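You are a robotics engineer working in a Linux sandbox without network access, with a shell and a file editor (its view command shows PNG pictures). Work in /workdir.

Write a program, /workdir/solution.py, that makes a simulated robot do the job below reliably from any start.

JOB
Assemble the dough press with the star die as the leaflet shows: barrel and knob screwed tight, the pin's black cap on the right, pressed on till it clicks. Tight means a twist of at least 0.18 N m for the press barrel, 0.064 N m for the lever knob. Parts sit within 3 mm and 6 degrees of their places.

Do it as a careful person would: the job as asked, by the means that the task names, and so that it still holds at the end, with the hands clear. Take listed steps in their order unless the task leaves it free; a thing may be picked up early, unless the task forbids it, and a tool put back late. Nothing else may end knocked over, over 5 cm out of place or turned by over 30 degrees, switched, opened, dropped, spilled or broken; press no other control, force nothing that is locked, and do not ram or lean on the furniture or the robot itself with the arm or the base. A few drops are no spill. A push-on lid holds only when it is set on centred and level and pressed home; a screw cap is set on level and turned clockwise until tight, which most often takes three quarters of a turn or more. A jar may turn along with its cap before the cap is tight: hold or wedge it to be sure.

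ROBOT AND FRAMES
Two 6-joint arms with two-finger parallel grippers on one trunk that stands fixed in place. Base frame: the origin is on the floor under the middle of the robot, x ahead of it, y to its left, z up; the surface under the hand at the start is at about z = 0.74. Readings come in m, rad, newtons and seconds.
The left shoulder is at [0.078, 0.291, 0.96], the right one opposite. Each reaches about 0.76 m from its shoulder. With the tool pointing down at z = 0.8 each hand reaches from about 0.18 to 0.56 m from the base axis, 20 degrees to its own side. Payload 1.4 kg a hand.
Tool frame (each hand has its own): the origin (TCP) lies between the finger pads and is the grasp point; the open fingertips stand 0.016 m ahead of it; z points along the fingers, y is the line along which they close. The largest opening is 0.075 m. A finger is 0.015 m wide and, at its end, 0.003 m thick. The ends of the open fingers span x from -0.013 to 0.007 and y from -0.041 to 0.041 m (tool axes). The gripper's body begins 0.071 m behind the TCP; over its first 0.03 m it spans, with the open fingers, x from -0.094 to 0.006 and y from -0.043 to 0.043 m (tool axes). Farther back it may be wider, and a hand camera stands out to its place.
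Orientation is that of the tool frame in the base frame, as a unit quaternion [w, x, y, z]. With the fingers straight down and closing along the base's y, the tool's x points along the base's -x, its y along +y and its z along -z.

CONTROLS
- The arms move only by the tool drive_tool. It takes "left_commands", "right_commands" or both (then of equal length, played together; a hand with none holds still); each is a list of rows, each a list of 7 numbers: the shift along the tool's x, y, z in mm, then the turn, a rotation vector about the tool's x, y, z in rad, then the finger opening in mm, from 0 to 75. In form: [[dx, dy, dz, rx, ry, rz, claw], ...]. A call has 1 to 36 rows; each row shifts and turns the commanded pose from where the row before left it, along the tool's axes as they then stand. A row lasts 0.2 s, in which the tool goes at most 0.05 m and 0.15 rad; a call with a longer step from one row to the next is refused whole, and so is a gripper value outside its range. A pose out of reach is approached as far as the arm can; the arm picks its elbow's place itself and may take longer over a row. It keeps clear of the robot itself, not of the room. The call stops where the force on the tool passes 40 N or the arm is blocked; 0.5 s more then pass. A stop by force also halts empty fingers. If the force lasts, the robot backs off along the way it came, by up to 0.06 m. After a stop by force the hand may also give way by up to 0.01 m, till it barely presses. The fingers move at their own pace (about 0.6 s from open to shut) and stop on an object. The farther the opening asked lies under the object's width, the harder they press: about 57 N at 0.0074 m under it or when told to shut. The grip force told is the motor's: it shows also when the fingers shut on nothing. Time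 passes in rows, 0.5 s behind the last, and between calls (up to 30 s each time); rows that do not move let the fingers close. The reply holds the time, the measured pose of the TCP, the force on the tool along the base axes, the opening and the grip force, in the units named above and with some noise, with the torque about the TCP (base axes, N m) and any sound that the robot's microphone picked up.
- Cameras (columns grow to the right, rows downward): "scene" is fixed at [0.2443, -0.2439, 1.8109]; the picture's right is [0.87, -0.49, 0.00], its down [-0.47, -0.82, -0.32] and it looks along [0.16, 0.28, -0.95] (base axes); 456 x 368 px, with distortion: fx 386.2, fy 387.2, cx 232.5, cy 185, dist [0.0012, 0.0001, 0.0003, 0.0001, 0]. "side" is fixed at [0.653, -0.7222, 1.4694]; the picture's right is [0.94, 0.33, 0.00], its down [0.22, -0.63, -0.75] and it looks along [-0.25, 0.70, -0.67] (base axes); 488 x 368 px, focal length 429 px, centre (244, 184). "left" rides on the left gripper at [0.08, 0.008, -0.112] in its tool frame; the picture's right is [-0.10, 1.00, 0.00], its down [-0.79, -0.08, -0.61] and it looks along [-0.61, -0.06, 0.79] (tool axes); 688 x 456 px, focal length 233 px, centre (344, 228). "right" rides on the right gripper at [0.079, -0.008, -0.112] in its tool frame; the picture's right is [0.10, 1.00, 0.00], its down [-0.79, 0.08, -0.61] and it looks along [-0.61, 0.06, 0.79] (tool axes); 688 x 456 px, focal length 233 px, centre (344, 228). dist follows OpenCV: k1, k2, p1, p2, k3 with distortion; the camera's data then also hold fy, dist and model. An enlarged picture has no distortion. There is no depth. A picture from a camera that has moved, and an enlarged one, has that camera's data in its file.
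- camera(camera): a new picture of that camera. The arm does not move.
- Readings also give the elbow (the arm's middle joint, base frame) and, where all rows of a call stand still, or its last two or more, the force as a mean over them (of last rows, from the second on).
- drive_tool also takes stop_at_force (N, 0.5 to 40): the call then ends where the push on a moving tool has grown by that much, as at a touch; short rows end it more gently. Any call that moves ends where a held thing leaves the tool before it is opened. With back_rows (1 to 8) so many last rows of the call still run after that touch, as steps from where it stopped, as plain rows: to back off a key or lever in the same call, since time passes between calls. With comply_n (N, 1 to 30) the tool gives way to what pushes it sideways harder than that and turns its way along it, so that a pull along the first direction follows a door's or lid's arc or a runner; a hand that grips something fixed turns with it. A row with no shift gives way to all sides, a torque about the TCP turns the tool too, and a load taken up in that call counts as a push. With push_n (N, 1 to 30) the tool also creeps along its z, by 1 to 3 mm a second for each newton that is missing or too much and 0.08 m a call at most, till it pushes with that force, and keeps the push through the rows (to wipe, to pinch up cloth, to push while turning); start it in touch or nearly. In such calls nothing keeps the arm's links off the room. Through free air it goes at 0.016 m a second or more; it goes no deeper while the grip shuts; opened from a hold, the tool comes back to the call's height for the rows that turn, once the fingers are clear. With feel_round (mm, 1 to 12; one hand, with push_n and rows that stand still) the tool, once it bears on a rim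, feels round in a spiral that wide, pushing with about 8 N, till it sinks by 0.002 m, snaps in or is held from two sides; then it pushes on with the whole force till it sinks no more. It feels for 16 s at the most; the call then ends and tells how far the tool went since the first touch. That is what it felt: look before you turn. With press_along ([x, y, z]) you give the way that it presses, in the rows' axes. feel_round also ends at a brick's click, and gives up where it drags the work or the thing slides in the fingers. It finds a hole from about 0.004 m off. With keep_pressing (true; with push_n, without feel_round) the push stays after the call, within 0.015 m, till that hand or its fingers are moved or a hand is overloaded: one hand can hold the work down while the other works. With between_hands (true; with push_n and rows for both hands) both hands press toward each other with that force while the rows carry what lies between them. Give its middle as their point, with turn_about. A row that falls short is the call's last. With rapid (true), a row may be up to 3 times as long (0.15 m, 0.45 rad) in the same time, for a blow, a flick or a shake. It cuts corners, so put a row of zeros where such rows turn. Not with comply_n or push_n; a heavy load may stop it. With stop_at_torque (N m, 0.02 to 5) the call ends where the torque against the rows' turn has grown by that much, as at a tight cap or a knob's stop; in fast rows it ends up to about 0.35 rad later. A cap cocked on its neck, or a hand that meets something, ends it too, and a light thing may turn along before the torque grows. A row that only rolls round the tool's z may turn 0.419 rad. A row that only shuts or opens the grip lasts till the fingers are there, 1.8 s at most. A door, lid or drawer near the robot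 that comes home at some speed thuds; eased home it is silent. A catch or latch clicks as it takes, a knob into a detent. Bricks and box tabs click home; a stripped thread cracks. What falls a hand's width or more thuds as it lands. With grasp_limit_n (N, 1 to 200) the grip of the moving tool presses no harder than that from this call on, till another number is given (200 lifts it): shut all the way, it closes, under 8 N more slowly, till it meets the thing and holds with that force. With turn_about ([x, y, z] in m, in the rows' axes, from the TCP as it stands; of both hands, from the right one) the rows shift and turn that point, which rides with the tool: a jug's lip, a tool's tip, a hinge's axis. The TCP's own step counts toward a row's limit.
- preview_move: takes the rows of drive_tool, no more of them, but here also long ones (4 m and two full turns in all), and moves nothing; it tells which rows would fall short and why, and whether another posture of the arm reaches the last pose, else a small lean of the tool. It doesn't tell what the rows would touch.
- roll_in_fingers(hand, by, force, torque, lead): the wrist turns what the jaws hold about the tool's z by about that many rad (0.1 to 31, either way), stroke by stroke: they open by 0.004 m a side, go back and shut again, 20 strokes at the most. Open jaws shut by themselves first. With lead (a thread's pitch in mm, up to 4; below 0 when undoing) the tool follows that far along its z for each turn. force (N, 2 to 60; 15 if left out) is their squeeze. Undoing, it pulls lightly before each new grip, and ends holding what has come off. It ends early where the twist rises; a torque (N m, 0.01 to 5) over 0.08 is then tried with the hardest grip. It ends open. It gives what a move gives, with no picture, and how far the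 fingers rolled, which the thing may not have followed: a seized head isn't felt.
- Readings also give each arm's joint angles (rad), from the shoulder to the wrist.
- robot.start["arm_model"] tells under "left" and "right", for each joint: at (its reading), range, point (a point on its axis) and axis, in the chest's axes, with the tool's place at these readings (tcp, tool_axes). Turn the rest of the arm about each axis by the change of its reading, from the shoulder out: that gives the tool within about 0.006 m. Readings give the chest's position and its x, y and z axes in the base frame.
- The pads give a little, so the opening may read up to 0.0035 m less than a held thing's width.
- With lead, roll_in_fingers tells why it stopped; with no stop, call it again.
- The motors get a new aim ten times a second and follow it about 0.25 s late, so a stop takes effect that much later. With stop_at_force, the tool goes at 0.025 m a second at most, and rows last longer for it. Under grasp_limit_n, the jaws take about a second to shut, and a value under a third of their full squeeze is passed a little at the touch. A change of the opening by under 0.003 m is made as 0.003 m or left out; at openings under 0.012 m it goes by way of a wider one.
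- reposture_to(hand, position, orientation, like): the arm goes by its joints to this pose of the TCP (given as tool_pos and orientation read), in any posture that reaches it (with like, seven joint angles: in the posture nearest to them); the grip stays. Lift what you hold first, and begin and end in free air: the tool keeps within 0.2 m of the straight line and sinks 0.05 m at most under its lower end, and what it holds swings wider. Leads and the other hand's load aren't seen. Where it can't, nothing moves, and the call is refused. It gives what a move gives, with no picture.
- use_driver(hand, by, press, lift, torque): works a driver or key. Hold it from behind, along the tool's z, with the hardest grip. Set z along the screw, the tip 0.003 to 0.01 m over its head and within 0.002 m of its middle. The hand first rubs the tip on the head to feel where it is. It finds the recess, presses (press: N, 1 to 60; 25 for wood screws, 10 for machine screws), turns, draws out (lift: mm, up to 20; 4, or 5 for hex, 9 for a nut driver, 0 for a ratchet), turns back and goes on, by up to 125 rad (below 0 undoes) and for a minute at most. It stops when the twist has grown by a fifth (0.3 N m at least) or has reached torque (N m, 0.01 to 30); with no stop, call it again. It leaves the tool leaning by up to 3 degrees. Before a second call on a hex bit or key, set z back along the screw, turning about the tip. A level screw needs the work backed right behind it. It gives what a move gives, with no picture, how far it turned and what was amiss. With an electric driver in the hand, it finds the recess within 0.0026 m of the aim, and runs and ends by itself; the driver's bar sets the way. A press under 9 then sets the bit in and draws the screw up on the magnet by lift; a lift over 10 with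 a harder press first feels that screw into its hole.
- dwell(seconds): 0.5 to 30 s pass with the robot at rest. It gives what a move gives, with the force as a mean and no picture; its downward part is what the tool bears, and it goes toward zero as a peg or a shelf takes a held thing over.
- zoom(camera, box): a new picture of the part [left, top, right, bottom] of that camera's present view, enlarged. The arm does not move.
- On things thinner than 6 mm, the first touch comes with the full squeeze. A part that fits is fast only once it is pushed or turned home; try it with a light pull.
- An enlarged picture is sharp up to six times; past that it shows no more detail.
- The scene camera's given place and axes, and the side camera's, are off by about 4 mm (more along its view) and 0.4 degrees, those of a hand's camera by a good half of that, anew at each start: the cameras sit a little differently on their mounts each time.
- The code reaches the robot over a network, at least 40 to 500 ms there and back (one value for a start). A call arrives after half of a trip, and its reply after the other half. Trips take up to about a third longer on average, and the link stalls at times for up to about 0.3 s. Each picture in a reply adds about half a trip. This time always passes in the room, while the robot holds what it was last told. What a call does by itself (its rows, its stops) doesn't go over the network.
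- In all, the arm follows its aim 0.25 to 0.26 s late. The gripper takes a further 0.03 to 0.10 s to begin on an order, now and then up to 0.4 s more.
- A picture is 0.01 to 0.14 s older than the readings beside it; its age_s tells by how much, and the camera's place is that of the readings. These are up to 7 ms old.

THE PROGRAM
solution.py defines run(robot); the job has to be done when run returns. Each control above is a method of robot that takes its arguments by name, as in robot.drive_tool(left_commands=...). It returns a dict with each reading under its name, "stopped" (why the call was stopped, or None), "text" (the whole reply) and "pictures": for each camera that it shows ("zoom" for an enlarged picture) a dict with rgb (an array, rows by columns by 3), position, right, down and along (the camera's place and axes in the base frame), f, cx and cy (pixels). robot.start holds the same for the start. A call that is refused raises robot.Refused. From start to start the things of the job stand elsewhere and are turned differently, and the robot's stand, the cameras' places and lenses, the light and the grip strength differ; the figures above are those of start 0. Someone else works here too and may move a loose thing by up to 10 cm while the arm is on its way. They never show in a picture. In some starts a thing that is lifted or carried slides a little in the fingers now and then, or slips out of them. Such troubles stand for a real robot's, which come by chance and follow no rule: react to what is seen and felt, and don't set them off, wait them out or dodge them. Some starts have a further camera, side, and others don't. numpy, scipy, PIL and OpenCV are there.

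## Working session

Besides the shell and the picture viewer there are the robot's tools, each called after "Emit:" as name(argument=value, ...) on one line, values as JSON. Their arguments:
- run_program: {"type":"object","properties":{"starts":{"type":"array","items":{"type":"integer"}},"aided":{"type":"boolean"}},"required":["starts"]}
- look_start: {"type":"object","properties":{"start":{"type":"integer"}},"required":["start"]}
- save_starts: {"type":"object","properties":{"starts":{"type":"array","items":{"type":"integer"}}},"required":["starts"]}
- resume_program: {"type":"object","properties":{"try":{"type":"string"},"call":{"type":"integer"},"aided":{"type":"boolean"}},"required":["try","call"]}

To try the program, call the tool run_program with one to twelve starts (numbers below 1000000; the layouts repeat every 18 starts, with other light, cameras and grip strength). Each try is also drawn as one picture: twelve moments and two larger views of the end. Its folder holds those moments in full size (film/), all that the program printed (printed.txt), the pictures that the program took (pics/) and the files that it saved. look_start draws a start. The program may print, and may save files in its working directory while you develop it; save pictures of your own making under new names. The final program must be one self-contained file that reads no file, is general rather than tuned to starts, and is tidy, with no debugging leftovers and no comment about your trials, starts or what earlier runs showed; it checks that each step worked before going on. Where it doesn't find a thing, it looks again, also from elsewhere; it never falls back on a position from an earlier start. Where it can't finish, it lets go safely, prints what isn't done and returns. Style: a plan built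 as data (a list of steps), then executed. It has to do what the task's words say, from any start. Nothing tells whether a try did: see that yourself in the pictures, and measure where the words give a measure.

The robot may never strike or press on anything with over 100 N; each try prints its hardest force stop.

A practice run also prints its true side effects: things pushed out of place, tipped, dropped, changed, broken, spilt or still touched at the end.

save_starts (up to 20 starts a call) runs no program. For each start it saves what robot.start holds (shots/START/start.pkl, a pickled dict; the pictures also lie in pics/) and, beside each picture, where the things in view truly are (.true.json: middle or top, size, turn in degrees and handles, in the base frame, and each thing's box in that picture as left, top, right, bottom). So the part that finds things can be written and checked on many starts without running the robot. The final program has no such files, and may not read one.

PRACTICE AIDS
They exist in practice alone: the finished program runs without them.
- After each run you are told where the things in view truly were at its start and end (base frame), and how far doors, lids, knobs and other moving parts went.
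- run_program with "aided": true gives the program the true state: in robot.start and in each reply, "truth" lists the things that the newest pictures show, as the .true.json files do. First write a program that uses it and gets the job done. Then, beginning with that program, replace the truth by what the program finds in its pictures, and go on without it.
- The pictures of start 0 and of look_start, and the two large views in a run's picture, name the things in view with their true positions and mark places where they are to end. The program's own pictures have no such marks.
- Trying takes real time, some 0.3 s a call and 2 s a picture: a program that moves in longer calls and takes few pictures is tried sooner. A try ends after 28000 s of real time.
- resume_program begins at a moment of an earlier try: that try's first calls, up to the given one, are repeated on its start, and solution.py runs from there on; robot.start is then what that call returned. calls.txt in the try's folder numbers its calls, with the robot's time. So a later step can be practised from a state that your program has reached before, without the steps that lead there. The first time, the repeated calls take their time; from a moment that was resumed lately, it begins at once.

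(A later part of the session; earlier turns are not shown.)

```bash
cd /workdir; cat src/d_parts.py src/e_vision.py
```

```text
# ---------------------------------------------------------------- the parts and the hand

# The stand's frame lies under the middle of its base, with y toward the post and x to the leaflet's right.
BASE_TOP, NECK_TOP, POST_TOP = 19.0, 83.7, 194.0
NECK_Y, PIVOT_Y, PIVOT_Z, POST_HALF = -7.7, 77.5, 181.0, 20.0
ACROSS = turn(EY, 90 * DEG)


def hole(frame, radius, half_length):
    """A dark plug that stands for the two mouths of a cross hole."""
    return Turned("shade", [(0, -half_length), (radius, -half_length), (radius, half_length), (0, half_length)], frame)


# Each loose part has its frame under the middle of its foot, with z along its axis.
SHAPES = {
    "stand": [Block("wood", (-55, 55), (-107.5, 107.5), (3, BASE_TOP), 2.0),
              Block("wood", (-POST_HALF, POST_HALF), (61, 97), (BASE_TOP, 169), 0.8),
              Block("wood", (-POST_HALF, -8.5), (61, 97), (169, POST_TOP)),
              Block("wood", (8.5, POST_HALF), (61, 97), (169, POST_TOP)),
              Block("wood", (-8.5, 8.5), (89.3, 97), (169, POST_TOP)),
              Block("white", (-31, 31), (-38.7, 61), (61, 72)),
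              Turned("white", [(14.7, 72), (21.9, 72), (21.9, NECK_TOP), (14.7, NECK_TOP)], shift(y=NECK_Y), (2, 3)),
              Block("white", (28, 34), (-38.5, 26), (BASE_TOP, 25), plain=True),
              Block("white", (-34, -28), (-38.5, 26), (BASE_TOP, 25), plain=True),
              Block("white", (-28, 28), (20, 26), (BASE_TOP, 25), plain=True)],
    "dish": [Turned("rust", [(0, 0), (26.5, 0), (27, 21.5), (24.7, 21.5), (24.7, 2.5), (0, 2.5)], rims=(1, 2, 3))],
    "die": [Turned("yellow", [(0, 0), (14, 0), (14, 6), (21.4, 6), (21.4, 14), (20.6, 14.7), (0, 14.7)], rims=(1, 3, 4, 5))],
    "barrel": [Turned("blue", [(22.5, 0), (26.6, 0), (26.6, 22), (24, 25), (24, 70), (18, 70), (18, 20), (22.5, 20)],
                      rims=(0, 1, 4, 5))],
    "piston": [Turned("white", [(0, 0), (15.5, 0), (17.4, 2.5), (17.4, 42.5), (12, 42.5), (12, 72.5), (9.5, 75), (0, 75)],
                      rims=(1, 2, 3, 5, 6))],
    "lever": [Block("green", (-8, 8), (-83.6, 83.6), (0, 21.5), 0.7),
              Turned("steel", [(0, 21.5), (3.5, 21.5), (3.5, 32.5), (0, 32.5)], shift(y=-70), (2,))],
    "pin": [Turned("steel", [(0, 0), (2.5, 0), (4, 2.5), (4, 54), (0, 54)], rims=(1,)),
            Turned("orange", [(0, 54), (11, 54), (11, 68), (9, 70), (0, 70)])],
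    "cap": [Turned("black", [(0, 0), (10.9, 0), (10.9, 16), (9, 18), (0, 18)], rims=(1, 2, 3))],
    "knob": [Ball("red", (0, 0, 17), 17.1)],
    "block": [Block("wood", (-22, 22), (-22, 22), (0, 44.7), 1.0)],
}


# Sections of a finger: z, its x from and to, and its thickness at these two edges.
FINGER = np.array([(16, -6, 2, 3, 3), (-8, -20, 5, 7, 9), (-45, -48, 6, 14, 27), (-66, -90, 6, 14, 33)], float)
HAND_BALLS = np.array([(x, y, -80, 18) for x in (-82, -57, -32, -7) for y in (-34, -11, 11, 34)]
                      + [(-75, y, -95, 22) for y in (-14, 14)] + [(-44, 0, z, 38) for z in (-110, -140, -170)]
                      + [(x, 0, -122, 14) for x in (5, 25, 45, 65)] + [(88, 0, -123, 27)], float)


def finger_section(z):
    low, high, thin, thick = [np.interp(-z, -FINGER[:, 0], column) for column in FINGER[:, 1:].T]
    return np.array([(low, 0, z), (high, 0, z), (high, thick, z), (low, thin, z)])


def finger_skin():
    points = []
    for z in (16, 10, 4, -3, -11, -21, -33, -45, -56, -66):
        corners = finger_section(z)
        for a, b in zip(corners, np.roll(corners, -1, 0)):
            points += list(np.linspace(a, b, 1 + int(np.linalg.norm(b - a) / (11 - z / 8)), endpoint=False))
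    return np.array(points)


FINGER_SKIN = finger_skin()


def hand_balls(gap):
    """Balls that cover the hand, in the tool frame, with its fingers this far apart."""
    skin = np.c_[FINGER_SKIN + [0, gap / 2, 0], np.clip(-FINGER_SKIN[:, 2] / 20, 0, 3)]
    return np.r_[skin, skin * [1, -1, 1, 1], HAND_BALLS]


def hand_shapes(gap):
    """The hand as far as it hides things from its own camera."""
    pieces = [np.r_[finger_section(a), finger_section(b)] + [0, gap / 2, 0] for a, b in zip(FINGER[:, 0], FINGER[1:, 0])]
    return ([Convex("hand", piece * [1, sign, 1]) for sign in (-1, 1) for piece in pieces]
            + [Block("hand", (-96, 8), (-48, 48), (-101, -64), plain=True)])


def link_balls(frames):
    """Balls that cover the links, for a stack of joint frames."""
    local = [(1, [(0, 0, z, 48) for z in (130, 200, 264)]), (2, [(x, 0, 55, 50) for x in (50, 115, 180, 245)]),
             (3, [(40, 0, 40, 48), (74, 0, 65, 48), (74, 0, 0, 45)])]
    return np.concatenate([carry_balls(frames[i], np.array(balls, float)) for i, balls in local], -2)


# The robot's own plate and pole, and the wall with its door on the left.
ROOM = Body([Block("hand", (-60, 145), (-410, 410), (840, 897)), Block("hand", (-35, 35), (-35, 35), (897, 1500)),
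             Block("white", (-400, 1000), (480, 600), (0, 1800)), Block("white", (-400, 220), (435, 600), (980, 1060))],
            np.eye(4))


# ---------------------------------------------------------------- pictures

# Each paint as log(red / green), log(blue / green) and log brightness, all relative to the table top.
PAINTS = {"table": (0.0, 0.0, 0.0), "wood": (0.36, -0.5, -0.25), "white": (0.15, -0.11, 0.15),
          "rust": (0.9, -1.0, -1.0), "orange": (0.78, -0.9, -0.35), "yellow": (0.3, -1.4, -0.3),
          "green": (-0.55, -0.52, -0.8), "red": (1.22, -0.1, -0.75), "blue": (-0.55, 0.5, -0.65),
          "purple": (0.47, 0.55, -0.4), "black": (0.1, -0.05, -1.45), "steel": (0.15, -0.1, -0.3),
          "hand": (0.1, -0.05, -1.1)}
PAINT_INDEX = {name: i for i, name in enumerate(PAINTS)}
PAINT_VALUES = np.array(list(PAINTS.values()))
GREY = np.array([0.13, -0.09])
TABLE_COLOUR = np.array([-0.15, 0.1, 5.05])


def colour_features(rgb):
    log = np.log(rgb + 8.0)
    return np.stack([log[..., 0] - log[..., 1], log[..., 2] - log[..., 1], log.mean(-1)], -1)


def table_colour(rgb):
    """The commonest light, bluish colour of a picture."""
    f = colour_features(cv2.blur(rgb.astype(np.float32), (5, 5))[::3, ::3]).reshape(-1, 3)
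    blueness = f[:, 1] - f[:, 0]
    f = f[(blueness > 0.08) & (blueness < 0.5) & (f[:, 0] < 0) & (f[:, 2] > 4.2)]
    if len(f) < 300:
        return TABLE_COLOUR
    blueness = f[:, 1] - f[:, 0]
    return np.median(f[blueness > np.percentile(blueness, 40)], 0)


def likeness(features, paint, palest=0.35):
    """From 0 to 1: how well colours (relative to the table) agree with paints, which gloss pales and shade darkens."""
    tint, wanted = features[..., :2] - GREY, paint[..., :2] - GREY
    square = (wanted ** 2).sum(-1)
    share = np.clip((tint * wanted).sum(-1) / np.maximum(square, 1e-6), palest, 1.5)
    off = ((tint - share[..., None] * wanted) ** 2).sum(-1) / (0.09 + 0.15 * share * np.sqrt(square)) ** 2
    light = np.maximum(np.abs(features[..., 2] - paint[..., 2] + 0.25) - 0.7, 0)
    return np.exp(-0.5 * (off + (light / 0.3) ** 2))


class View:
    """A picture with its pinhole camera; at is the camera's pose (x right, y down, z along)."""

    def __init__(self, picture, table=None):
        self.rgb = picture["rgb"].astype(np.float32)
        axes = np.array([picture["right"], picture["down"], picture["along"]]).T
        self.at = pose(Rotation.from_matrix(axes).as_matrix(), 1000 * np.array(picture["position"]))
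        self.f = np.array([picture["f"], picture.get("fy", picture["f"])])
        self.centre = np.array([picture["cx"], picture["cy"]]) - 0.5
        self.size = np.array(self.rgb.shape[1::-1])
        self.table = table_colour(self.rgb) if table is None else table

    @property
    def eye(self):
        return self.at[:3, 3]

    def pixels(self, points):
        p = carry(invert(self.at), points)
        return self.centre + self.f * p[..., :2] / np.maximum(p[..., 2:], 1.0)

    def rays(self, pixels):
        p = (np.asarray(pixels, float) - self.centre) / self.f
        return unit(np.concatenate([p, np.ones_like(p[..., :1])], -1)) @ self.at[:3, :3].T

    def at_height(self, pixels, z):
        rays = self.rays(pixels)
        return self.eye + rays * ((z - self.eye[2]) / np.minimum(rays[..., 2:], -1e-3))

    def inside(self, pixels, border=3):
        return ((pixels > border) & (pixels < self.size - 1 - border)).all(-1)

    def sample(self, pixels):
        return cv2.remap(self.rgb, pixels.astype(np.float32), None, cv2.INTER_LINEAR, borderMode=cv2.BORDER_REPLICATE)

    def features(self, rgb):
        return colour_features(rgb) - self.table

    def cast(self, bodies, pixels):
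        """For each pixel the distance to the nearest of the bodies' shapes, that shape's number and its paint."""
        rays = self.rays(pixels)
        depth, number, paint = np.full(len(rays), np.inf), np.full(len(rays), -1), np.zeros(len(rays), int)
        numbers = itertools.count()
        for body in bodies:
            eye, local = carry(invert(body.at), self.eye), rays @ body.at[:3, :3]
            for shape, index in zip(body.shapes, numbers):
                middle = shape.corners.mean(0)
                room = ((middle - eye) ** 2).sum() - ((shape.corners - middle) ** 2).sum(1).max()
                near = np.flatnonzero(local @ (middle - eye) > (np.sqrt(room) if room > 0 else -np.inf))
                if len(near):
                    t = shape.hit(eye, local[near])
                    first = near[t < depth[near]]
                    depth[first], number[first], paint[first] = t[t < depth[near]], index, PAINT_INDEX[shape.paint]
        return depth, number, paint

    def cover(self, body, others):
        """How well the picture has a body's colours where it should show, and the share of it that should."""
        pixels = self.pixels(body.corners())
        low, high = np.clip(pixels.min(0), -self.size, 2 * self.size), np.clip(pixels.max(0), -self.size, 2 * self.size)
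        grid = np.stack(np.meshgrid(*np.linspace(low, high, 30).T), -1).reshape(-1, 2)
        whole = (self.cast([body], grid)[1] >= 0).sum()
        _, number, paint = self.cast([body] + others, grid)
        shown = (number >= 0) & (number < len(body.shapes)) & self.inside(grid)
        if shown.sum() < 5:
            return 0.0, 0.0
        features = self.features(self.sample(grid[None, shown])[0])
        return float(likeness(features, PAINT_VALUES[paint[shown]]).mean()), shown.sum() / whole


class Outline:
    """The edges of a body that a view should show, and how strongly the picture has them at offsets beside."""

    def __init__(self, view, body, others, reach, spacing=4.0):
        eye = carry(invert(body.at), view.eye)
        step = max(spacing * np.linalg.norm(body.corners().mean(0) - view.eye) / view.f[0], 0.6)
        points, tangents, owners = map(np.concatenate, zip(*[(p, t, np.full(len(p), i)) for i, shape in enumerate(body.shapes)
                                                             for p, t in shape.edges(eye, step)]))
        world = carry(body.at, points)
        pixels = view.pixels(world)
        normals = unit(view.pixels(carry(body.at, points + 0.1 * tangents)) - pixels)[:, ::-1] * [1, -1]
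        keep = view.inside(pixels) & ((world - view.eye) @ view.at[:3, 2] > 20)
        points, world, pixels, normals, owners = points[keep], world[keep], pixels[keep], normals[keep], owners[keep]
        depth, number, paint = (found.reshape(3, -1) for found in
                                view.cast([body] + others, np.concatenate([pixels + k * normals for k in (-2.5, 0, 2.5)])))
        ahead, own = np.linalg.norm(world - view.eye, axis=1) - depth, number == owners
        convex = np.array([isinstance(shape, Convex) for shape in body.shapes])[owners]
        keep = ((ahead[1] < 1.0) | (own[1] & convex)) & ((ahead < 6) | own).all(0) & own.any(0)
        self.view, self.reach = view, reach
        self.points, self.pixels, self.normals = points[keep], pixels[keep], normals[keep]
        self.paints = paint[[0, 2]][:, keep]
        self.worth = np.where(self.paints[0] == self.paints[1], 0.3, 1.0)
        self.scores, self.offsets = self.search() if keep.any() else np.zeros((2, 0, 2 * reach + 1))

    def search(self):
        steps = np.arange(-self.reach - 3, self.reach + 4)
        line = self.pixels[:, None] + steps[:, None] * self.normals[:, None]
        tangents = self.normals[:, None, ::-1] * [1, -1]
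        rgb = np.mean([self.view.sample(line + k * tangents) for k in (-2, -1, 0, 1, 2)], 0)
        slope = np.linalg.norm(rgb[:, 2:] - rgb[:, :-2], axis=2)
        before, peak, after = slope[:, 1:-3], slope[:, 2:-2], slope[:, 3:-1]
        offsets = steps[3:-3] + np.clip(0.5 * (after - before) / np.maximum(2 * peak - before - after, 1e-3), -0.5, 0.5)
        features = self.view.features(0.5 * (rgb[:, 1:] + rgb[:, :-1]))
        a, b = features[:, :-5], features[:, 5:]
        paint_a, paint_b = PAINT_VALUES[self.paints][:, :, None]
        fits = [np.where((index == 0)[:, None], np.maximum(likeness(f, p), 0.7 * (1 - likeness(f, other))), likeness(f, p, 0.2))
                for index, f, p, other in ((self.paints[0], a, paint_a, paint_b), (self.paints[1], b, paint_b, paint_a))]
        wanted = paint_b - paint_a
        wanted[..., 2] *= np.where(np.linalg.norm(wanted[..., :2], axis=-1) < 0.45, 0.2, 0.0)
        change = ((b - a) * [1, 1, 0.3] * unit(wanted)).sum(2) / (0.05 + 0.15 * np.linalg.norm(wanted, axis=-1))
        contrast = np.where((self.worth < 1)[:, None], np.abs(b - a)[..., 2] / 0.08, change)
        scores = (0.25 + 0.75 * np.sqrt(fits[0] * fits[1])) * np.clip(contrast, 0, 1) * peak / (peak + 5)
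        scores *= peak / np.maximum(cv2.dilate(peak, np.ones((1, 7))), 1e-3)
        return scores * (peak >= before) * (peak > after) * self.view.inside(line[:, 3:-3], 1), offsets

    def moved(self, at):
        """How far the edges lie from where they were sought if the body is at this pose."""
        return ((self.view.pixels(carry(at, self.points)) - self.pixels) * self.normals).sum(1)

    def rates(self, at, modes):
        base = self.moved(at)
        return np.stack([(self.moved(at @ step_pose(0.01 * mode)) - base) * 100 for mode in modes], 1)

    def nearest(self, moved, width):
        gaps = self.offsets - moved[:, None]
        merit = self.scores * np.exp(-0.5 * (gaps / width) ** 2)
        best = np.arange(len(gaps)), merit.argmax(1)
        return gaps[best], merit[best]


def freedom(shifts, turns, frame=None):
    """Ways a body may be off, one row for each: shifts (mm) and turns (degrees) about a frame given in the body's."""
    frame = np.eye(4) if frame is None else frame
    sizes = np.r_[np.broadcast_to(shifts, 3), np.broadcast_to(turns, 3) * DEG]
    return np.array([1000 * step_between(np.eye(4), frame @ step_pose(0.001 * row) @ invert(frame))
                     for row in np.diag(sizes) if row.any()])


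class Fit:
    """The pose at which a body's edges best meet those in some views."""

    def __init__(self, views, body, modes, others=(), search=True):
        self.views, self.shapes, self.modes, self.others = views, body.shapes, modes, list(others)
        self.guess, self.amounts, self.support, self.count = body.at, np.zeros(len(modes)), 0.0, 0
        self.covariance = np.eye(len(modes))
        if search:
            self.search()
        for reach, widths in ((8, (4, 3, 2, 2)), (5, (2, 1.5, 1.2, 1, 1))):
            self.refine(reach, widths)
        self.cover, self.shown = views[0].cover(Body(self.shapes, self.at), self.others)
        self.good = self.support > 0.42 and self.count > 15 and self.cover > 0.4

    @property
    def at(self):
        return self.guess @ step_pose(self.amounts @ self.modes)

    @property
    def remaining(self):
        return self.modes.T @ self.covariance @ self.modes

    def outlines(self, reach, spacing=4.0):
        found = [Outline(view, Body(self.shapes, self.at), self.others, reach, spacing) for view in self.views]
        return [o for o in found if len(o.points) > 3]

    def search(self):
        """Tries many poses within the body's freedom, in rounds that close in on the best."""
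        rng = np.random.default_rng(0)
        for spread in (1.0, 0.4):
            outlines = self.outlines(36, 6.0)
            if not outlines:
                return
            rates = np.concatenate([o.rates(self.at, self.modes) for o in outlines])
            scores = np.concatenate([o.scores * o.worth[:, None] for o in outlines]).astype(np.float32)
            scores = np.pad(scores, ((0, 0), (12, 12)))
            tries, typical = np.zeros((1, len(self.modes))), np.sqrt((rates ** 2).sum(1).mean())
            for size in spread * np.array([1.0, 0.4, 0.15]):
                blur = float(np.clip(0.2 * size * typical, 1.2, 4.0))
                soft = cv2.GaussianBlur(scores, (0, 1), blur) * blur * 2.5
                tries = np.r_[tries, tries[rng.integers(len(tries), size=1500)] + size * rng.normal(size=(1500, len(self.modes)))]
                columns = np.clip(np.rint(tries @ rates.T).astype(int) + 48, 0, 96)
                merit = np.minimum(soft, 0.8)[np.arange(len(soft)), columns].mean(1)
                tries = tries[np.argsort(0.004 * ((tries + self.amounts) ** 2).sum(1) - merit)[:12]]
            self.amounts = self.amounts + tries[0]

    def refine(self, reach, widths):
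        outlines = self.outlines(reach)
        if not outlines:
            self.support = 0.0
            return
        rates = np.concatenate([o.rates(self.at, self.modes) for o in outlines])
        worth = np.concatenate([o.worth for o in outlines])
        for width in widths:
            gaps, merit = map(np.concatenate, zip(*[o.nearest(o.moved(self.at), width) for o in outlines]))
            weights = merit * worth / (1.5 * width) ** 2
            self.covariance = np.linalg.inv(rates.T @ (rates * weights[:, None]) + np.eye(len(self.modes)))
            self.amounts = self.amounts + self.covariance @ (rates.T @ (weights * gaps) - self.amounts)
        self.support, self.count = float(np.average(np.minimum(merit / 0.4, 1), weights=worth)), len(worth)
```

```bash
cd /workdir; cat src/f_arms.py src/g_cell.py
```

```text
# ---------------------------------------------------------------- where the hands truly are

def root(covariance):
    """Rows whose sum, each taken a normally distributed number of times, has this covariance."""
    return np.linalg.cholesky(covariance).T


def spread(shifts, turns_in_degrees):
    return np.diag(np.r_[np.broadcast_to(shifts, 3), np.broadcast_to(turns_in_degrees, 3) * DEG] ** 2)


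class Calibration:
    """A Kalman filter for what the readings miss, fed by views of the stand.

    For each arm it holds the joints' offsets and gains, the foot's place and the camera's mount; then the stand's place.
    """
    ARM_SPREAD = np.r_[np.array([1, 1, 1, 2.5, 2, 2.5]) * DEG, [0.012] * 6, 6, 6, 3, 2.2, 2.2, 2.2, [0.25 * DEG] * 3]
    TYPICAL_JOINTS = np.array([0, 0.7, -0.2, 0.8, 0, 0])
    SLICES = {"left": slice(0, 21), "right": slice(21, 42)}

    def __init__(self):
        self.state = np.zeros(45)
        self.covariance = np.diag(np.r_[self.ARM_SPREAD, self.ARM_SPREAD, 0, 0, 0] ** 2)

    def frames(self, hand, joints, state=None):
        own = (self.state if state is None else state)[self.SLICES[hand]]
        true_joints = joints + own[:6] + own[6:12] * (joints - self.TYPICAL_JOINTS)
        return [shift(*own[12:15]) @ frame for frame in joint_frames(hand, true_joints)]

    def joints(self, hand, tool):
        """What the joints read when the tool truly is at this pose."""
        own = self.state[self.SLICES[hand]]
        return (joints_for(hand, shift(*-own[12:15]) @ tool) - own[:6] + own[6:12] * self.TYPICAL_JOINTS) / (1 + own[6:12])

    def camera(self, arm, state=None):
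        own = (self.state if state is None else state)[self.SLICES[arm.hand]]
        return self.frames(arm.hand, arm.joints, state)[-1] @ arm.mount @ step_pose(own[15:21])

    def set_stand(self, at, doubt):
        self.state[42:] = at[0, 3], at[1, 3], yaw_of(at)
        self.covariance[42:], self.covariance[:, 42:] = 0, 0
        self.doubt_stand(doubt)

    def doubt_stand(self, doubt):
        self.covariance[42:, 42:] += np.diag([doubt, doubt, doubt / 100]) ** 2

    def stand(self, state=None):
        return on_table(*(self.state if state is None else state)[42:])

    def rates(self, sight):
        """How a pose in a camera's frame, given as a function of the state, changes with the state."""
        base = sight(self.state)
        return np.array([step_between(base, sight(self.state + step)) for step in 1e-4 * np.eye(45)]).T * 1e4

    def doubt(self, sight):
        rates = self.rates(sight)
        return rates @ self.covariance @ rates.T + spread(0.7, 0.2)

    def learn(self, sight, seen, doubt, remaining):
        """Takes in a seen pose, whose covariance was doubt before the fit and is remaining after it."""
        rates, before = self.rates(sight), self.state
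        gain = self.covariance @ rates.T @ np.linalg.inv(doubt)
        for _ in range(3):
            self.state = before + gain @ (step_between(sight(self.state), seen) + rates @ (self.state - before))
        self.covariance = self.covariance - gain @ (doubt - remaining) @ gain.T


# ---------------------------------------------------------------- the arms

OPEN = 75.0
STIFFNESS = np.array([80, 80, 80, 10, 10, 10])
# How far a joint trails its aim through friction.
TRAIL = np.array([8, 13, 13, 11, 10, 8]) / 1000
SWAYS = unit([way for way in itertools.product((-2, -1, 0, 1, 2), repeat=3) if way > (0, 0, 0)])


def reading_pose(reply, hand):
    w, x, y, z = reply[hand + "_orientation"]
    return pose(Rotation.from_quat([x, y, z, w]).as_matrix(), 1000 * np.array(reply[hand + "_tool_pos"]))


class Arm:
    """An arm's readings, the joint angles it was last told (aim), and the part that it holds, in the tool frame."""

    def __init__(self, hand, start, calibration):
        self.hand, self.calibration = hand, calibration
        self.read(start)
        self.aim, self.claw, self.part, self.load = self.joints, OPEN, None, None
        self.mount = invert(reading_pose(start, hand)) @ View(start["pictures"][hand]).at

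    def read(self, reply):
        self.joints = joints_for(self.hand, reading_pose(reply, self.hand))
        self.gap = 1000 * reply[self.hand + "_finger_gap"]
        self.force, self.torque = np.array(reply[self.hand + "_force"]), np.array(reply[self.hand + "_torque"])

    @property
    def tool(self):
        return self.calibration.frames(self.hand, self.joints)[-1]

    @property
    def goal(self):
        return self.calibration.frames(self.hand, self.aim)[-1]

    def joints_for(self, tool):
        return self.calibration.joints(self.hand, tool)

    def balls(self, joints, gap=None, load=None):
        """For a stack of postures, the balls that cover the arm, its hand and a load."""
        frames = self.calibration.frames(self.hand, np.atleast_2d(joints))
        carried = hand_balls(max(self.gap, self.claw) if gap is None else gap)
        carried = carried if load is None else np.r_[carried, load.balls()]
        return np.concatenate([carry_balls(frames[-1], carried), link_balls(frames)], 1)

    def gaps(self, balls):
        """The free space between each ball and this arm."""
        own = self.balls(self.joints, load=self.load)[0]
        own = np.r_[own[own[:, 3] > 5], own[own[:, 3] <= 5][::5] + [0, 0, 0, 5]]
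        out, reach = np.full(len(balls), ROOMY), balls[:, 3:] + 50 + ROOMY
        near = np.flatnonzero(((balls[:, :3] > own[:, :3].min(0) - reach) & (balls[:, :3] < own[:, :3].max(0) + reach)).all(1))
        if len(near):
            out[near] = np.minimum((cdist(balls[near, :3], own[:, :3]) - own[:, 3]).min(1) - balls[near, 3], ROOMY)
        return out

    def line(self, tool, pace=10.0, start=None, about=(0, 0, 0)):
        """Postures, one a row, that take a point of the tool straight to its place at that pose, pace mm a row."""
        a, b = (self.goal if start is None else start) @ shift(*about), tool @ shift(*about)
        step = step_between(a, b)
        count = int(max(np.linalg.norm(step[:3]), 250 * np.linalg.norm(step[3:])) / pace) + 1
        return self.joints_for(np.array([a @ step_pose(step * (i + 1) / count) for i in range(count)]) @ invert(shift(*about)))

    def rocked(self, path, sway=0.016, fade=False, about=(0, 0, 8)):
        """A path with a slight rocking about a point of the tool laid over it, which keeps all joints free of friction."""
        rates = jacobian(self.hand, path[-1], carry(tool_at(self.hand, path[-1]), about))
        ways = np.linalg.solve(rates, np.c_[0 * SWAYS, SWAYS].T).T
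        way = ways[(np.abs(ways).min(1) / np.abs(ways).max(1)).argmax()]
        sizes = (-1) ** np.arange(len(path)) * (1 - np.arange(len(path)) / len(path) * fade)
        return np.r_[path + sizes[:, None] * (sway * way / np.abs(way).max() * 1.5 + 1.25 * np.sign(way) * TRAIL), path[-1:]]

    def strain(self, force, about=(0, 0, 0), torque=(0, 0, 0)):
        """How far the aim has to lie beyond the joints for a point of the tool to exert a force (base axes)."""
        rates = jacobian(self.hand, self.joints, carry(tool_at(self.hand, self.joints), about))
        return rates.T @ np.r_[force, torque] / STIFFNESS

    def rows(self, path, claw):
        tools = tool_at(self.hand, np.r_[[self.aim], path])
        return [[*map(float, step_between(a, b)), float(claw)] for a, b in zip(tools, tools[1:])]


def eased(hand, postures, pace):
    """Postures, one a row, that lead through the given ones with a soft start and stop, at most pace mm a row."""
    fine = np.concatenate([postures[:1]] + [np.linspace(a, b, 13)[1:] for a, b in zip(postures, postures[1:])])
    tools = tool_at(hand, fine)
    steps = np.array([step_between(a, b) for a, b in zip(tools, tools[1:])])
    lengths = np.maximum(np.linalg.norm(steps[:, :3], axis=1), 330 * np.linalg.norm(steps[:, 3:], axis=1))
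    way = np.r_[0, np.cumsum(lengths + 1e-6)]
    speeds = np.ones(int(way[-1] / pace) + 2)
    speeds[[0, -1]] = 0.5
    marks = np.cumsum(speeds) / speeds.sum() * way[-1]
    return np.stack([np.interp(marks, way, column) for column in fine.T], 1)


# ---------------------------------------------------------------- moving and looking

class Cell:
    """The robot and what it knows of the things before it."""

    def __init__(self, robot):
        self.robot, self.calibration = robot, Calibration()
        self.arms = {hand: Arm(hand, robot.start, self.calibration) for hand in SIDES}
        self.table_colours = {name: View(picture).table for name, picture in robot.start["pictures"].items()}
        self.loose, self.mounted, self.clutter = {}, {}, []
        self.random, self.heard = np.random.default_rng(0), ""

    @property
    def stand(self):
        return self.calibration.stand()

    def other(self, arm):
        return next(other for other in self.arms.values() if other is not arm)

    def bodies(self, without=()):
        """The parts that no hand holds. Loose ones are known in the base frame, mounted ones in the stand's."""
        poses = {"stand": self.stand, **self.loose, **{name: self.stand @ at for name, at in self.mounted.items()}}
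        held = [arm.part for arm in self.arms.values()]
        return [Body(SHAPES[name], at) for name, at in poses.items() if name not in without and name not in held]

    def clearance(self, arm, joints, gap=None, load=None, without=(), alone=False):
        """For each posture, the free space to the things around and that to the table."""
        balls = arm.balls(joints, gap, load)
        flat = balls.reshape(-1, 4)
        things = self.bodies(without) + self.clutter + [ROOM] + ([] if alone else [self.other(arm)])
        gaps = np.min([thing.gaps(flat) for thing in things], 0).reshape(balls.shape[:2])
        return gaps.min(1), (balls[..., 2] - balls[..., 3]).min(1) - TABLE_Z

    # ------------------------------------------------------------ moves

    def drive(self, paths, **options):
        """Plays postures for one arm or both, a row each; returns why it was stopped, if it was."""
        count = max(map(len, paths.values()))
        paths = {arm: np.r_[path, np.repeat(path[-1:], count - len(path), 0)] for arm, path in paths.items()}
        if any(joint_room(path).min() < -0.1 for path in paths.values()):
            raise Trouble("a move leads out of reach")
        for first in range(0, count, 36):
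            pieces = {arm: path[first:first + 36] for arm, path in paths.items()}
            reply = self.robot.drive_tool(**{arm.hand + "_commands": arm.rows(piece, arm.claw) for arm, piece in pieces.items()},
                                          **options)
            self.take_in(reply)
            for arm, piece in pieces.items():
                arm.aim = arm.joints if reply["stopped"] else piece[-1]
            if reply["stopped"]:
                return reply["stopped"]
        return None

    def take_in(self, reply):
        self.heard += reply["text"]
        for arm in self.arms.values():
            if arm.hand + "_tool_pos" in reply:
                arm.read(reply)

    def move(self, arm, path, **options):
        stopped = self.drive({arm: np.asarray(path)}, **options)
        if stopped:
            raise Trouble(f"the {arm.hand} arm was stopped: {stopped}")

    def settle(self, arm, tool=None, pace=12.0, within=None, about=(0, 0, 8)):
        """Goes straight to a pose and rocks the joints free there; what is left of the error is taken as the aim's."""
        tool = arm.goal if tool is None else tool
        for _ in range(3):
            path = arm.line(tool, pace)
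            self.move(arm, np.r_[path[:-1], arm.rocked(np.tile(path[-1], (8, 1)), fade=True, about=about)])
            arm.aim = arm.aim + 0.7 * (arm.joints - arm.aim)
            if within is None or np.linalg.norm(carry(arm.tool, about) - carry(tool, about)) < within:
                break

    def set_claw(self, arm, claw, **options):
        arm.claw = claw
        self.drive({arm: np.array([arm.aim])}, **options)

    def is_free(self, arm, postures, ends):
        """Whether a path keeps its distance, which may be less near its ends."""
        path = np.r_[postures[:1], eased(arm.hand, postures, 14.0)]
        if joint_room(path).min() < min(0.02, joint_room(postures[[0, -1]]).min() - 1e-6):
            return False
        way = 14.0 * np.arange(len(path))
        need = np.minimum(np.minimum(ends[0] + 0.1 * way, ends[1] + 0.1 * way[::-1]) - 3, 16)
        return all((np.minimum(*self.clearance(arm, path[i::4], load=arm.load)) >= need[i::4]).all()
                   for i in range(min(4, len(path))))

    def route(self, arm, goal):
        """Postures to pass through on a free way to a goal posture."""
        ends = np.minimum(*self.clearance(arm, np.array([arm.aim, goal]), load=arm.load))
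        if self.is_free(arm, np.array([arm.aim, goal]), ends):
            return np.array([arm.aim, goal])
        for count, size in ((1, 0.12), (2, 0.12), (1, 0.3), (2, 0.25), (3, 0.3), (2, 0.5)):
            shares = np.sort(self.random.uniform(-0.1, 1.1, (150, count, 1)), 1).clip(0, 1)
            vias = arm.aim + shares * (goal - arm.aim) + size * (self.random.normal(size=(150, count, 6)) - [0, 0.8, 0, 0.6, 0, 0])
            routes = sorted((np.r_[[arm.aim], via, [goal]] for via in vias if joint_room(via).min() > 0.05),
                            key=lambda postures: np.linalg.norm(np.diff(postures, axis=0) * [2, 2, 1.5, 1, 1, 0.7], axis=1).sum())
            for postures in routes[:70]:
                if (np.minimum(*self.clearance(arm, postures[1:-1], load=arm.load)).min() > 18
                        and self.is_free(arm, postures, ends)):
                    return postures
        raise Trouble(f"no free way for the {arm.hand} arm")

    def travel(self, arm, tool, pace=42.0):
        goal = arm.joints_for(tool)
        if joint_room(goal) < 0:
            raise Trouble("a place is out of reach")
        self.move(arm, eased(arm.hand, self.route(arm, goal), pace))

    # ------------------------------------------------------------ looks

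    def picture(self, camera, whole=None, points=None, most=3.0):
        """A new view from a camera; given its whole view and some points, enlarged on these."""
        if points is not None:
            pixels = whole.pixels(points)
            low, high = np.clip(pixels.min(0), 0, whole.size), np.clip(pixels.max(0), 0, whole.size)
            size = whole.size * max(((high - low) / whole.size).max(), 1 / most)
            if size[0] < 0.85 * whole.size[0]:
                corner = np.clip((low + high - size) / 2, 0, whole.size - size)
                box = [int(v) for v in (*corner, *(corner + size))]
                return View(self.robot.zoom(camera=camera, box=box)["pictures"]["zoom"], self.table_colours[camera])
        return View(self.robot.camera(camera=camera)["pictures"][camera], self.table_colours[camera])

    def blank_view(self, arm):
        view = View(self.robot.start["pictures"][arm.hand], self.table_colours[arm.hand])
        view.at = self.calibration.camera(arm)
        return view

    def look(self, arm, bodies=None, margin=12.0, most=3.0):
        """A view from a hand's camera, enlarged on some bodies."""
        points = None
        if bodies:
            corners = np.concatenate([body.corners() for body in bodies])
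            points = np.concatenate([corners + step for step in margin * np.r_[np.eye(3), -np.eye(3)]])
        view = self.picture(arm.hand, self.blank_view(arm), points, most)
        view.at = self.calibration.camera(arm)
        return view

    def hiding(self, without):
        """All that may hide a part from a camera."""
        hands = [Body(hand_shapes(arm.gap), arm.tool) for arm in self.arms.values()]
        loads = [Body(arm.load.shapes, arm.tool @ arm.load.at) for arm in self.arms.values() if arm.load and arm.part not in without]
        return self.bodies(without) + hands + loads

    def sight(self, arm, view, shapes, place, own_doubt, without):
        """Fits shapes whose pose is a function of the calibration's state, and learns from it. Returns the pose or None."""
        def relative(state):
            return invert(self.calibration.camera(arm, state)) @ place(state)

        view.at = self.calibration.camera(arm)
        doubt = self.calibration.doubt(relative) + own_doubt
        fit = Fit([view], Body(shapes, place(self.calibration.state)), root(doubt), self.hiding(without))
        if not fit.good:
            return None
        seen = invert(view.at) @ fit.at
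        self.calibration.learn(relative, seen, doubt, fit.remaining)
        view.at = self.calibration.camera(arm)
        return view.at @ seen

    def see_stand(self, arm, view=None):
        view = view or self.look(arm, [Body(SHAPES["stand"], self.stand)])
        return self.sight(arm, view, SHAPES["stand"], self.calibration.stand, 0, ["stand"])

    def see_loose(self, arm, name, doubt=5.0, view=None):
        at = self.loose[name]
        view = view or self.look(arm, [Body(SHAPES[name], at)], 2.5 * doubt + 6)
        middle = on_table(*Body(SHAPES[name], at).corners().mean(0)[:2])
        modes = freedom((doubt, doubt, 0), (0, 0, doubt), invert(at) @ middle)
        seen = self.sight(arm, view, SHAPES[name], lambda state: at, modes.T @ modes, [name])
        if seen is not None:
            moved = seen @ invert(at) @ middle
            self.loose[name] = on_table(*moved[:2, 3], yaw_of(moved)) @ invert(middle) @ at
        return seen

    def see_mounted(self, arm, name, at, shifts=2.0, tilts=2.0):
        """Where a part that should be at this pose in the stand's frame is seen to be, or None."""
        stand = self.see_stand(arm)
        if stand is None:
            return None
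        body = Body(SHAPES[name], stand @ at)
        view = self.look(arm, [body], 6 + 2 * np.max(shifts))
        fit = Fit([view], body, freedom(shifts, (tilts, tilts, tilts)), self.hiding([name]))
        return invert(stand) @ fit.at if fit.good else None

    def see_load(self, arm, view=None, doubt=1.0):
        """Measures how the held part sits in the fingers; False if it is not seen there."""
        body = Body(arm.load.shapes, arm.tool @ arm.load.at)
        view = view or self.look(arm, [body], 6 * doubt + 4)
        view.at = self.calibration.camera(arm)
        modes = freedom(np.array([2 * doubt, 1.5, 2 * doubt]), (0.7, 2 * doubt, 0.7), invert(arm.load.at))
        fit = Fit([view], body, modes, self.hiding([arm.part]))
        if not fit.good:
            return False
        arm.load.at = invert(arm.tool) @ fit.at
        return True
```

```bash
cd /workdir; cat src/h_grips.py src/i_handle.py
```

```text
# ---------------------------------------------------------------- how the parts are held

ROLLS = turns(EZ, np.arange(24) * -15 * DEG)
HOVER = 45.0


class Handling:
    """The ways to hold a part. A point of the pads, depth along the fingers, meets its axis at some height."""

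    def __init__(self, width, height, depth, tilts, liked=25, squeeze=30.0, headings=(0,), lengthwise=(0,), lift=HOVER):
        self.width, self.squeeze, self.lift = width, squeeze, lift
        self.rolls = ROLLS if headings == (0,) else ROLLS[:1]
        ways = list(itertools.product(tilts, headings, lengthwise))
        self.holds = np.array([shift(0, y, height) @ down(heading * DEG, tilt * DEG) @ shift(2.5, 0, -depth) for tilt, heading, y in ways])
        self.dislike = np.array([0.003 * abs(tilt - liked) + 0.001 * abs(y - lengthwise[0]) for tilt, _, y in ways])
        self.wide, self.slack = min(width + 26, OPEN), min(width + 12, OPEN)


HANDLING = {
    "dish": Handling(54, 15, 9, range(0, 61, 10), 35, squeeze=15.0),
    "die": Handling(43, 11, 11.5, range(0, 56, 5)),
    "barrel": Handling(48, 50, 3, range(-60, 121, 10)),
    "piston": Handling(24, 66, 6, range(0, 71, 10)),
    "lever": Handling(16, 11.5, 9, range(-20, 51, 10), squeeze=45.0, headings=(90, -90), lengthwise=(0, 20, -20)),
    "pin": Handling(22, 63, 10, range(0, 56, 5), squeeze=60.0, lift=60.0),
    "cap": Handling(22, 11, 10, range(0, 56, 5), squeeze=60.0),
    "knob": Handling(34, 17, 7, range(0, 61, 10)),
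}


def comfort(*postures):
    """A mark for a set of postures: positive if all of them keep clear of the joints' ends."""
    room = np.min([joint_room(joints) for joints in postures], 0)
    bent = np.nan_to_num(np.abs(postures[0][..., 4:]) @ [0.06, 0.04])
    return np.where(room > 0.07, 0.5 + np.minimum(room, 0.35) - bent, 0.0)


def rate_stances(cell, arm, tools, back, gap, without=(), tries=24):
    """Marks for tool poses (holds by rolls) that are reached along a line from back; 0 where one cannot be."""
    flat = tools.reshape(-1, 4, 4)
    postures = [arm.joints_for(shift(*back * share) @ flat) for share in (0, 0.4, 1)]
    marks = comfort(*postures) * (carry_balls(flat, HAND_BALLS) @ [0, 0, 1, -1] > TABLE_Z).all(1)
    rank = np.argsort(np.argsort(-marks.reshape(tools.shape[:2]), 1), 1).ravel()
    marks[rank >= tries] = 0
    for joints in postures:
        left = np.flatnonzero(marks > 0)
        if len(left):
            around, above = cell.clearance(arm, joints[left], gap, without=without, alone=True)
            marks[left] = np.where((around > 2) & (above > 1), marks[left] - 0.012 * np.maximum(12 - around, 0) / 2, 0)
    return marks.reshape(tools.shape[:2])


class Stances:
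    """For a part at a pose, the best tool pose and its mark for each arm and hold."""

    def __init__(self, cell, name, at, back, gap, without=(), tries=24, stroke=0):
        handling, self.at = HANDLING[name], at
        tools = at @ handling.rolls[None] @ handling.holds[:, None]
        marks = np.array([rate_stances(cell, arm, tools, np.asarray(back, float), gap, without, tries) for arm in cell.arms.values()])
        if stroke:
            run = np.cumprod([np.roll(marks, -i, 2) > 0 for i in range(9)], 0).sum(0)
            marks = np.where(run > stroke, marks + 0.03 * (run - 9), 0)
        self.marks = np.where(marks.max(2) > 0, marks.max(2) - handling.dislike, 0)
        self.tools = tools[np.arange(len(tools)), marks.argmax(2)]


def lying(name, x, y, yaw):
    """The pose of a round part that lies on its side with its middle here and its top toward yaw."""
    height, middle, tilt = LYING[name]
    return on_table(x, y, yaw) @ shift(z=height) @ turn(EY, tilt * DEG) @ shift(z=-middle)


LYING = {"barrel": (25.5, 35, 93)}


def free_spots(cell, name, radius):
    """Places where a part can be put down for a new grip: one near each arm and one between them."""
    grid = np.array(list(itertools.product(range(290, 561, 15), range(-330, 331, 15))), float)
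    balls = np.c_[grid, np.full(len(grid), TABLE_Z + 12), np.full(len(grid), radius + 25.0)]
    room = np.min([thing.gaps(balls) for thing in cell.bodies([name]) + cell.clutter], 0)
    reach = np.array([np.hypot(grid[:, 0] - 60, grid[:, 1] - 300 * side) for side in SIDES.values()])
    strains = [np.abs(reach[0] - 350), np.abs(reach[1] - 350), reach.max(0) - 350]
    return [grid[np.argmax(np.minimum(room, 20) + 10 * np.minimum(room + 12, 0) - 0.25 * strain)] for strain in strains]


def resting_poses(cell, name):
    yaws = np.arange(0, 360, 20) * DEG
    if name == "lever":
        return [on_table(x, y, yaw) for x, y in free_spots(cell, name, 60) for yaw in yaws]
    spots = free_spots(cell, name, 35 if name == "barrel" else 22)
    poses = [on_table(x, y) for x, y in spots if name != "pin"]
    return poses + [lying(name, x, y, yaw) for x, y in spots for yaw in yaws if name in LYING]


class Carry:
    """One arm's way with a part: the hold, the tool poses at both ends, and where it rests if this is not yet its seat."""

    def __init__(self, cell, name, start, end, marks, rest=None):
        index = np.unravel_index(marks.argmax(), marks.shape)
        self.name, self.arm, self.mark, self.rest = name, list(cell.arms.values())[index[0]], marks.max(), rest
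        self.hold, self.start, self.end = HANDLING[name].holds[index[1]], start.tools[index], end.tools[index]


def plan_carry(cell, name, seat):
    """The next carry that brings a loose part to the stances at its seat, by way of up to two rests if need be."""
    handling = HANDLING[name]
    start = Stances(cell, name, cell.loose[name], handling.lift * EZ, handling.wide)
    best = Carry(cell, name, start, seat, np.minimum(start.marks, seat.marks))
    if best.mark > 0.4:
        return best
    rests = [Stances(cell, name, at, HOVER * EZ, handling.wide, [name], tries=2) for at in resting_poses(cell, name)]
    rests = [rest for rest in rests if min(body.gaps(Body(SHAPES[name], rest.at).balls()).min()
                                           for body in cell.bodies([name]) + cell.clutter) > 10]
    onward = seat.marks
    for _ in range(2):
        through = [np.minimum(rest.marks, np.minimum(rest.marks, onward).max()) * 0.75 for rest in rests]
        for rest, marks in zip(rests, through):
            best = max(best, Carry(cell, name, start, rest, np.minimum(start.marks, marks), rest.at), key=lambda c: c.mark)
        onward = np.max(through + [onward], 0)
    if best.mark <= 0:
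        raise Trouble(f"no way to take the {name}")
    return best


# ---------------------------------------------------------------- taking parts and putting them down

def park(cell, arm):
    goal = shift(225, 335 * SIDES[arm.hand], 1010) @ down(0, 5 * DEG)
    if np.linalg.norm(arm.goal[:3, 3] - goal[:3, 3]) > 30:
        cell.travel(arm, goal)


def go_alone(cell, arm, tool):
    """Travels to a pose, with the other arm out of the way."""
    other = cell.other(arm)
    ahead = arm.balls(np.linspace(arm.aim, arm.joints_for(tool), 8), load=arm.load).reshape(-1, 4)
    if other.gaps(ahead + [0, 0, 0, 15]).min() < ROOMY:
        park(cell, other)
    cell.travel(arm, tool)


def holds_it(arm):
    return abs(arm.gap - HANDLING[arm.part].width + 1) < 4.5


def let_go(cell, arm, opening, back):
    """Opens the fingers and draws the hand back."""
    cell.set_claw(arm, opening)
    arm.part, arm.load = None, None
    cell.move(arm, arm.line(shift(*back) @ arm.goal, 16))


def pick(cell, carry):
    """Takes a part from the table; False if it is not where it was or does not come along."""
    arm, name, handling = carry.arm, carry.name, HANDLING[carry.name]
    relative, before = invert(cell.loose[name]) @ carry.start, cell.loose[name]
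    arm.claw = handling.wide
    go_alone(cell, arm, shift(z=handling.lift) @ carry.start)
    if cell.see_loose(arm, name) is None:
        return False
    cell.settle(arm, cell.loose[name] @ relative, within=1.5)
    cell.set_claw(arm, 0.0, grasp_limit_n=handling.squeeze)
    held = invert(arm.tool) @ cell.loose[name]
    arm.part, arm.load = name, Body(SHAPES[name], shift(y=-(held @ carry.hold)[1, 3]) @ held)
    if not holds_it(arm):
        let_go(cell, arm, handling.wide, handling.lift * EZ)
        return False
    lift = arm.line(shift(z=handling.lift) @ arm.goal, 5 if name == "pin" else 12)
    cell.move(arm, arm.rocked(lift, 0.004) if name == "pin" else lift)
    del cell.loose[name]
    cell.see_load(arm)
    return True


def upright_on(at, target):
    """A round part's pose moved onto a target with the least turning."""
    return pose(swing(at[:3, 2], target[:3, 2])[:3, :3] @ at[:3, :3], target[:3, 3])


def tool_for(arm, target):
    """The tool pose that brings the held part to a pose."""
    if arm.part != "lever":
        target = upright_on(arm.goal @ arm.load.at, target)
    return target @ invert(arm.load.at)


def put_down(cell, carry):
    arm, name = carry.arm, carry.name
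    go_alone(cell, arm, shift(z=HOVER) @ carry.end)
    cell.see_load(arm)
    cell.settle(arm, tool_for(arm, shift(z=4) @ carry.rest), within=2)
    cell.move(arm, arm.rocked(arm.line(tool_for(arm, shift(z=-1) @ carry.rest), 1.3), 0.002))
    cell.loose[name] = carry.rest
    let_go(cell, arm, HANDLING[name].wide, HOVER * EZ)
    cell.see_loose(arm, name)


def fetch(cell, name, seat, back, stroke=0):
    """Brings a part to where it stands back from its seat (both in the stand's frame); returns the arm that has it."""
    for _ in range(8):
        way = cell.stand[:3, :3] @ back
        stances = Stances(cell, name, cell.stand @ seat, way, HANDLING[name].slack, [name], stroke=stroke)
        carry = plan_carry(cell, name, stances)
        if not pick(cell, carry):
            continue
        if carry.rest is not None:
            put_down(cell, carry)
            continue
        go_alone(cell, carry.arm, shift(*way) @ carry.end)
        return carry.arm
    raise Trouble(f"the {name} could not be fetched")


def align(cell, arm, seat, tip=(0, 0, 0), within=0.7):
    """Brings the held part to a pose in the stand's frame by sight; returns the stand's pose as this hand sees it."""
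    for _ in range(4):
        stand = cell.see_stand(arm)
        if stand is None or not cell.see_load(arm):
            raise Trouble(f"the {arm.part} or the stand is not seen")
        about, goal = carry(arm.load.at, tip), tool_for(arm, stand @ seat)
        if np.linalg.norm(carry(arm.tool, about) - carry(goal, about)) < within:
            break
        near = np.linalg.norm(step_between(arm.tool, goal)[:3]) < 4
        cell.settle(arm, goal, within=within, about=about)
        if near:
            break
    return stand
```

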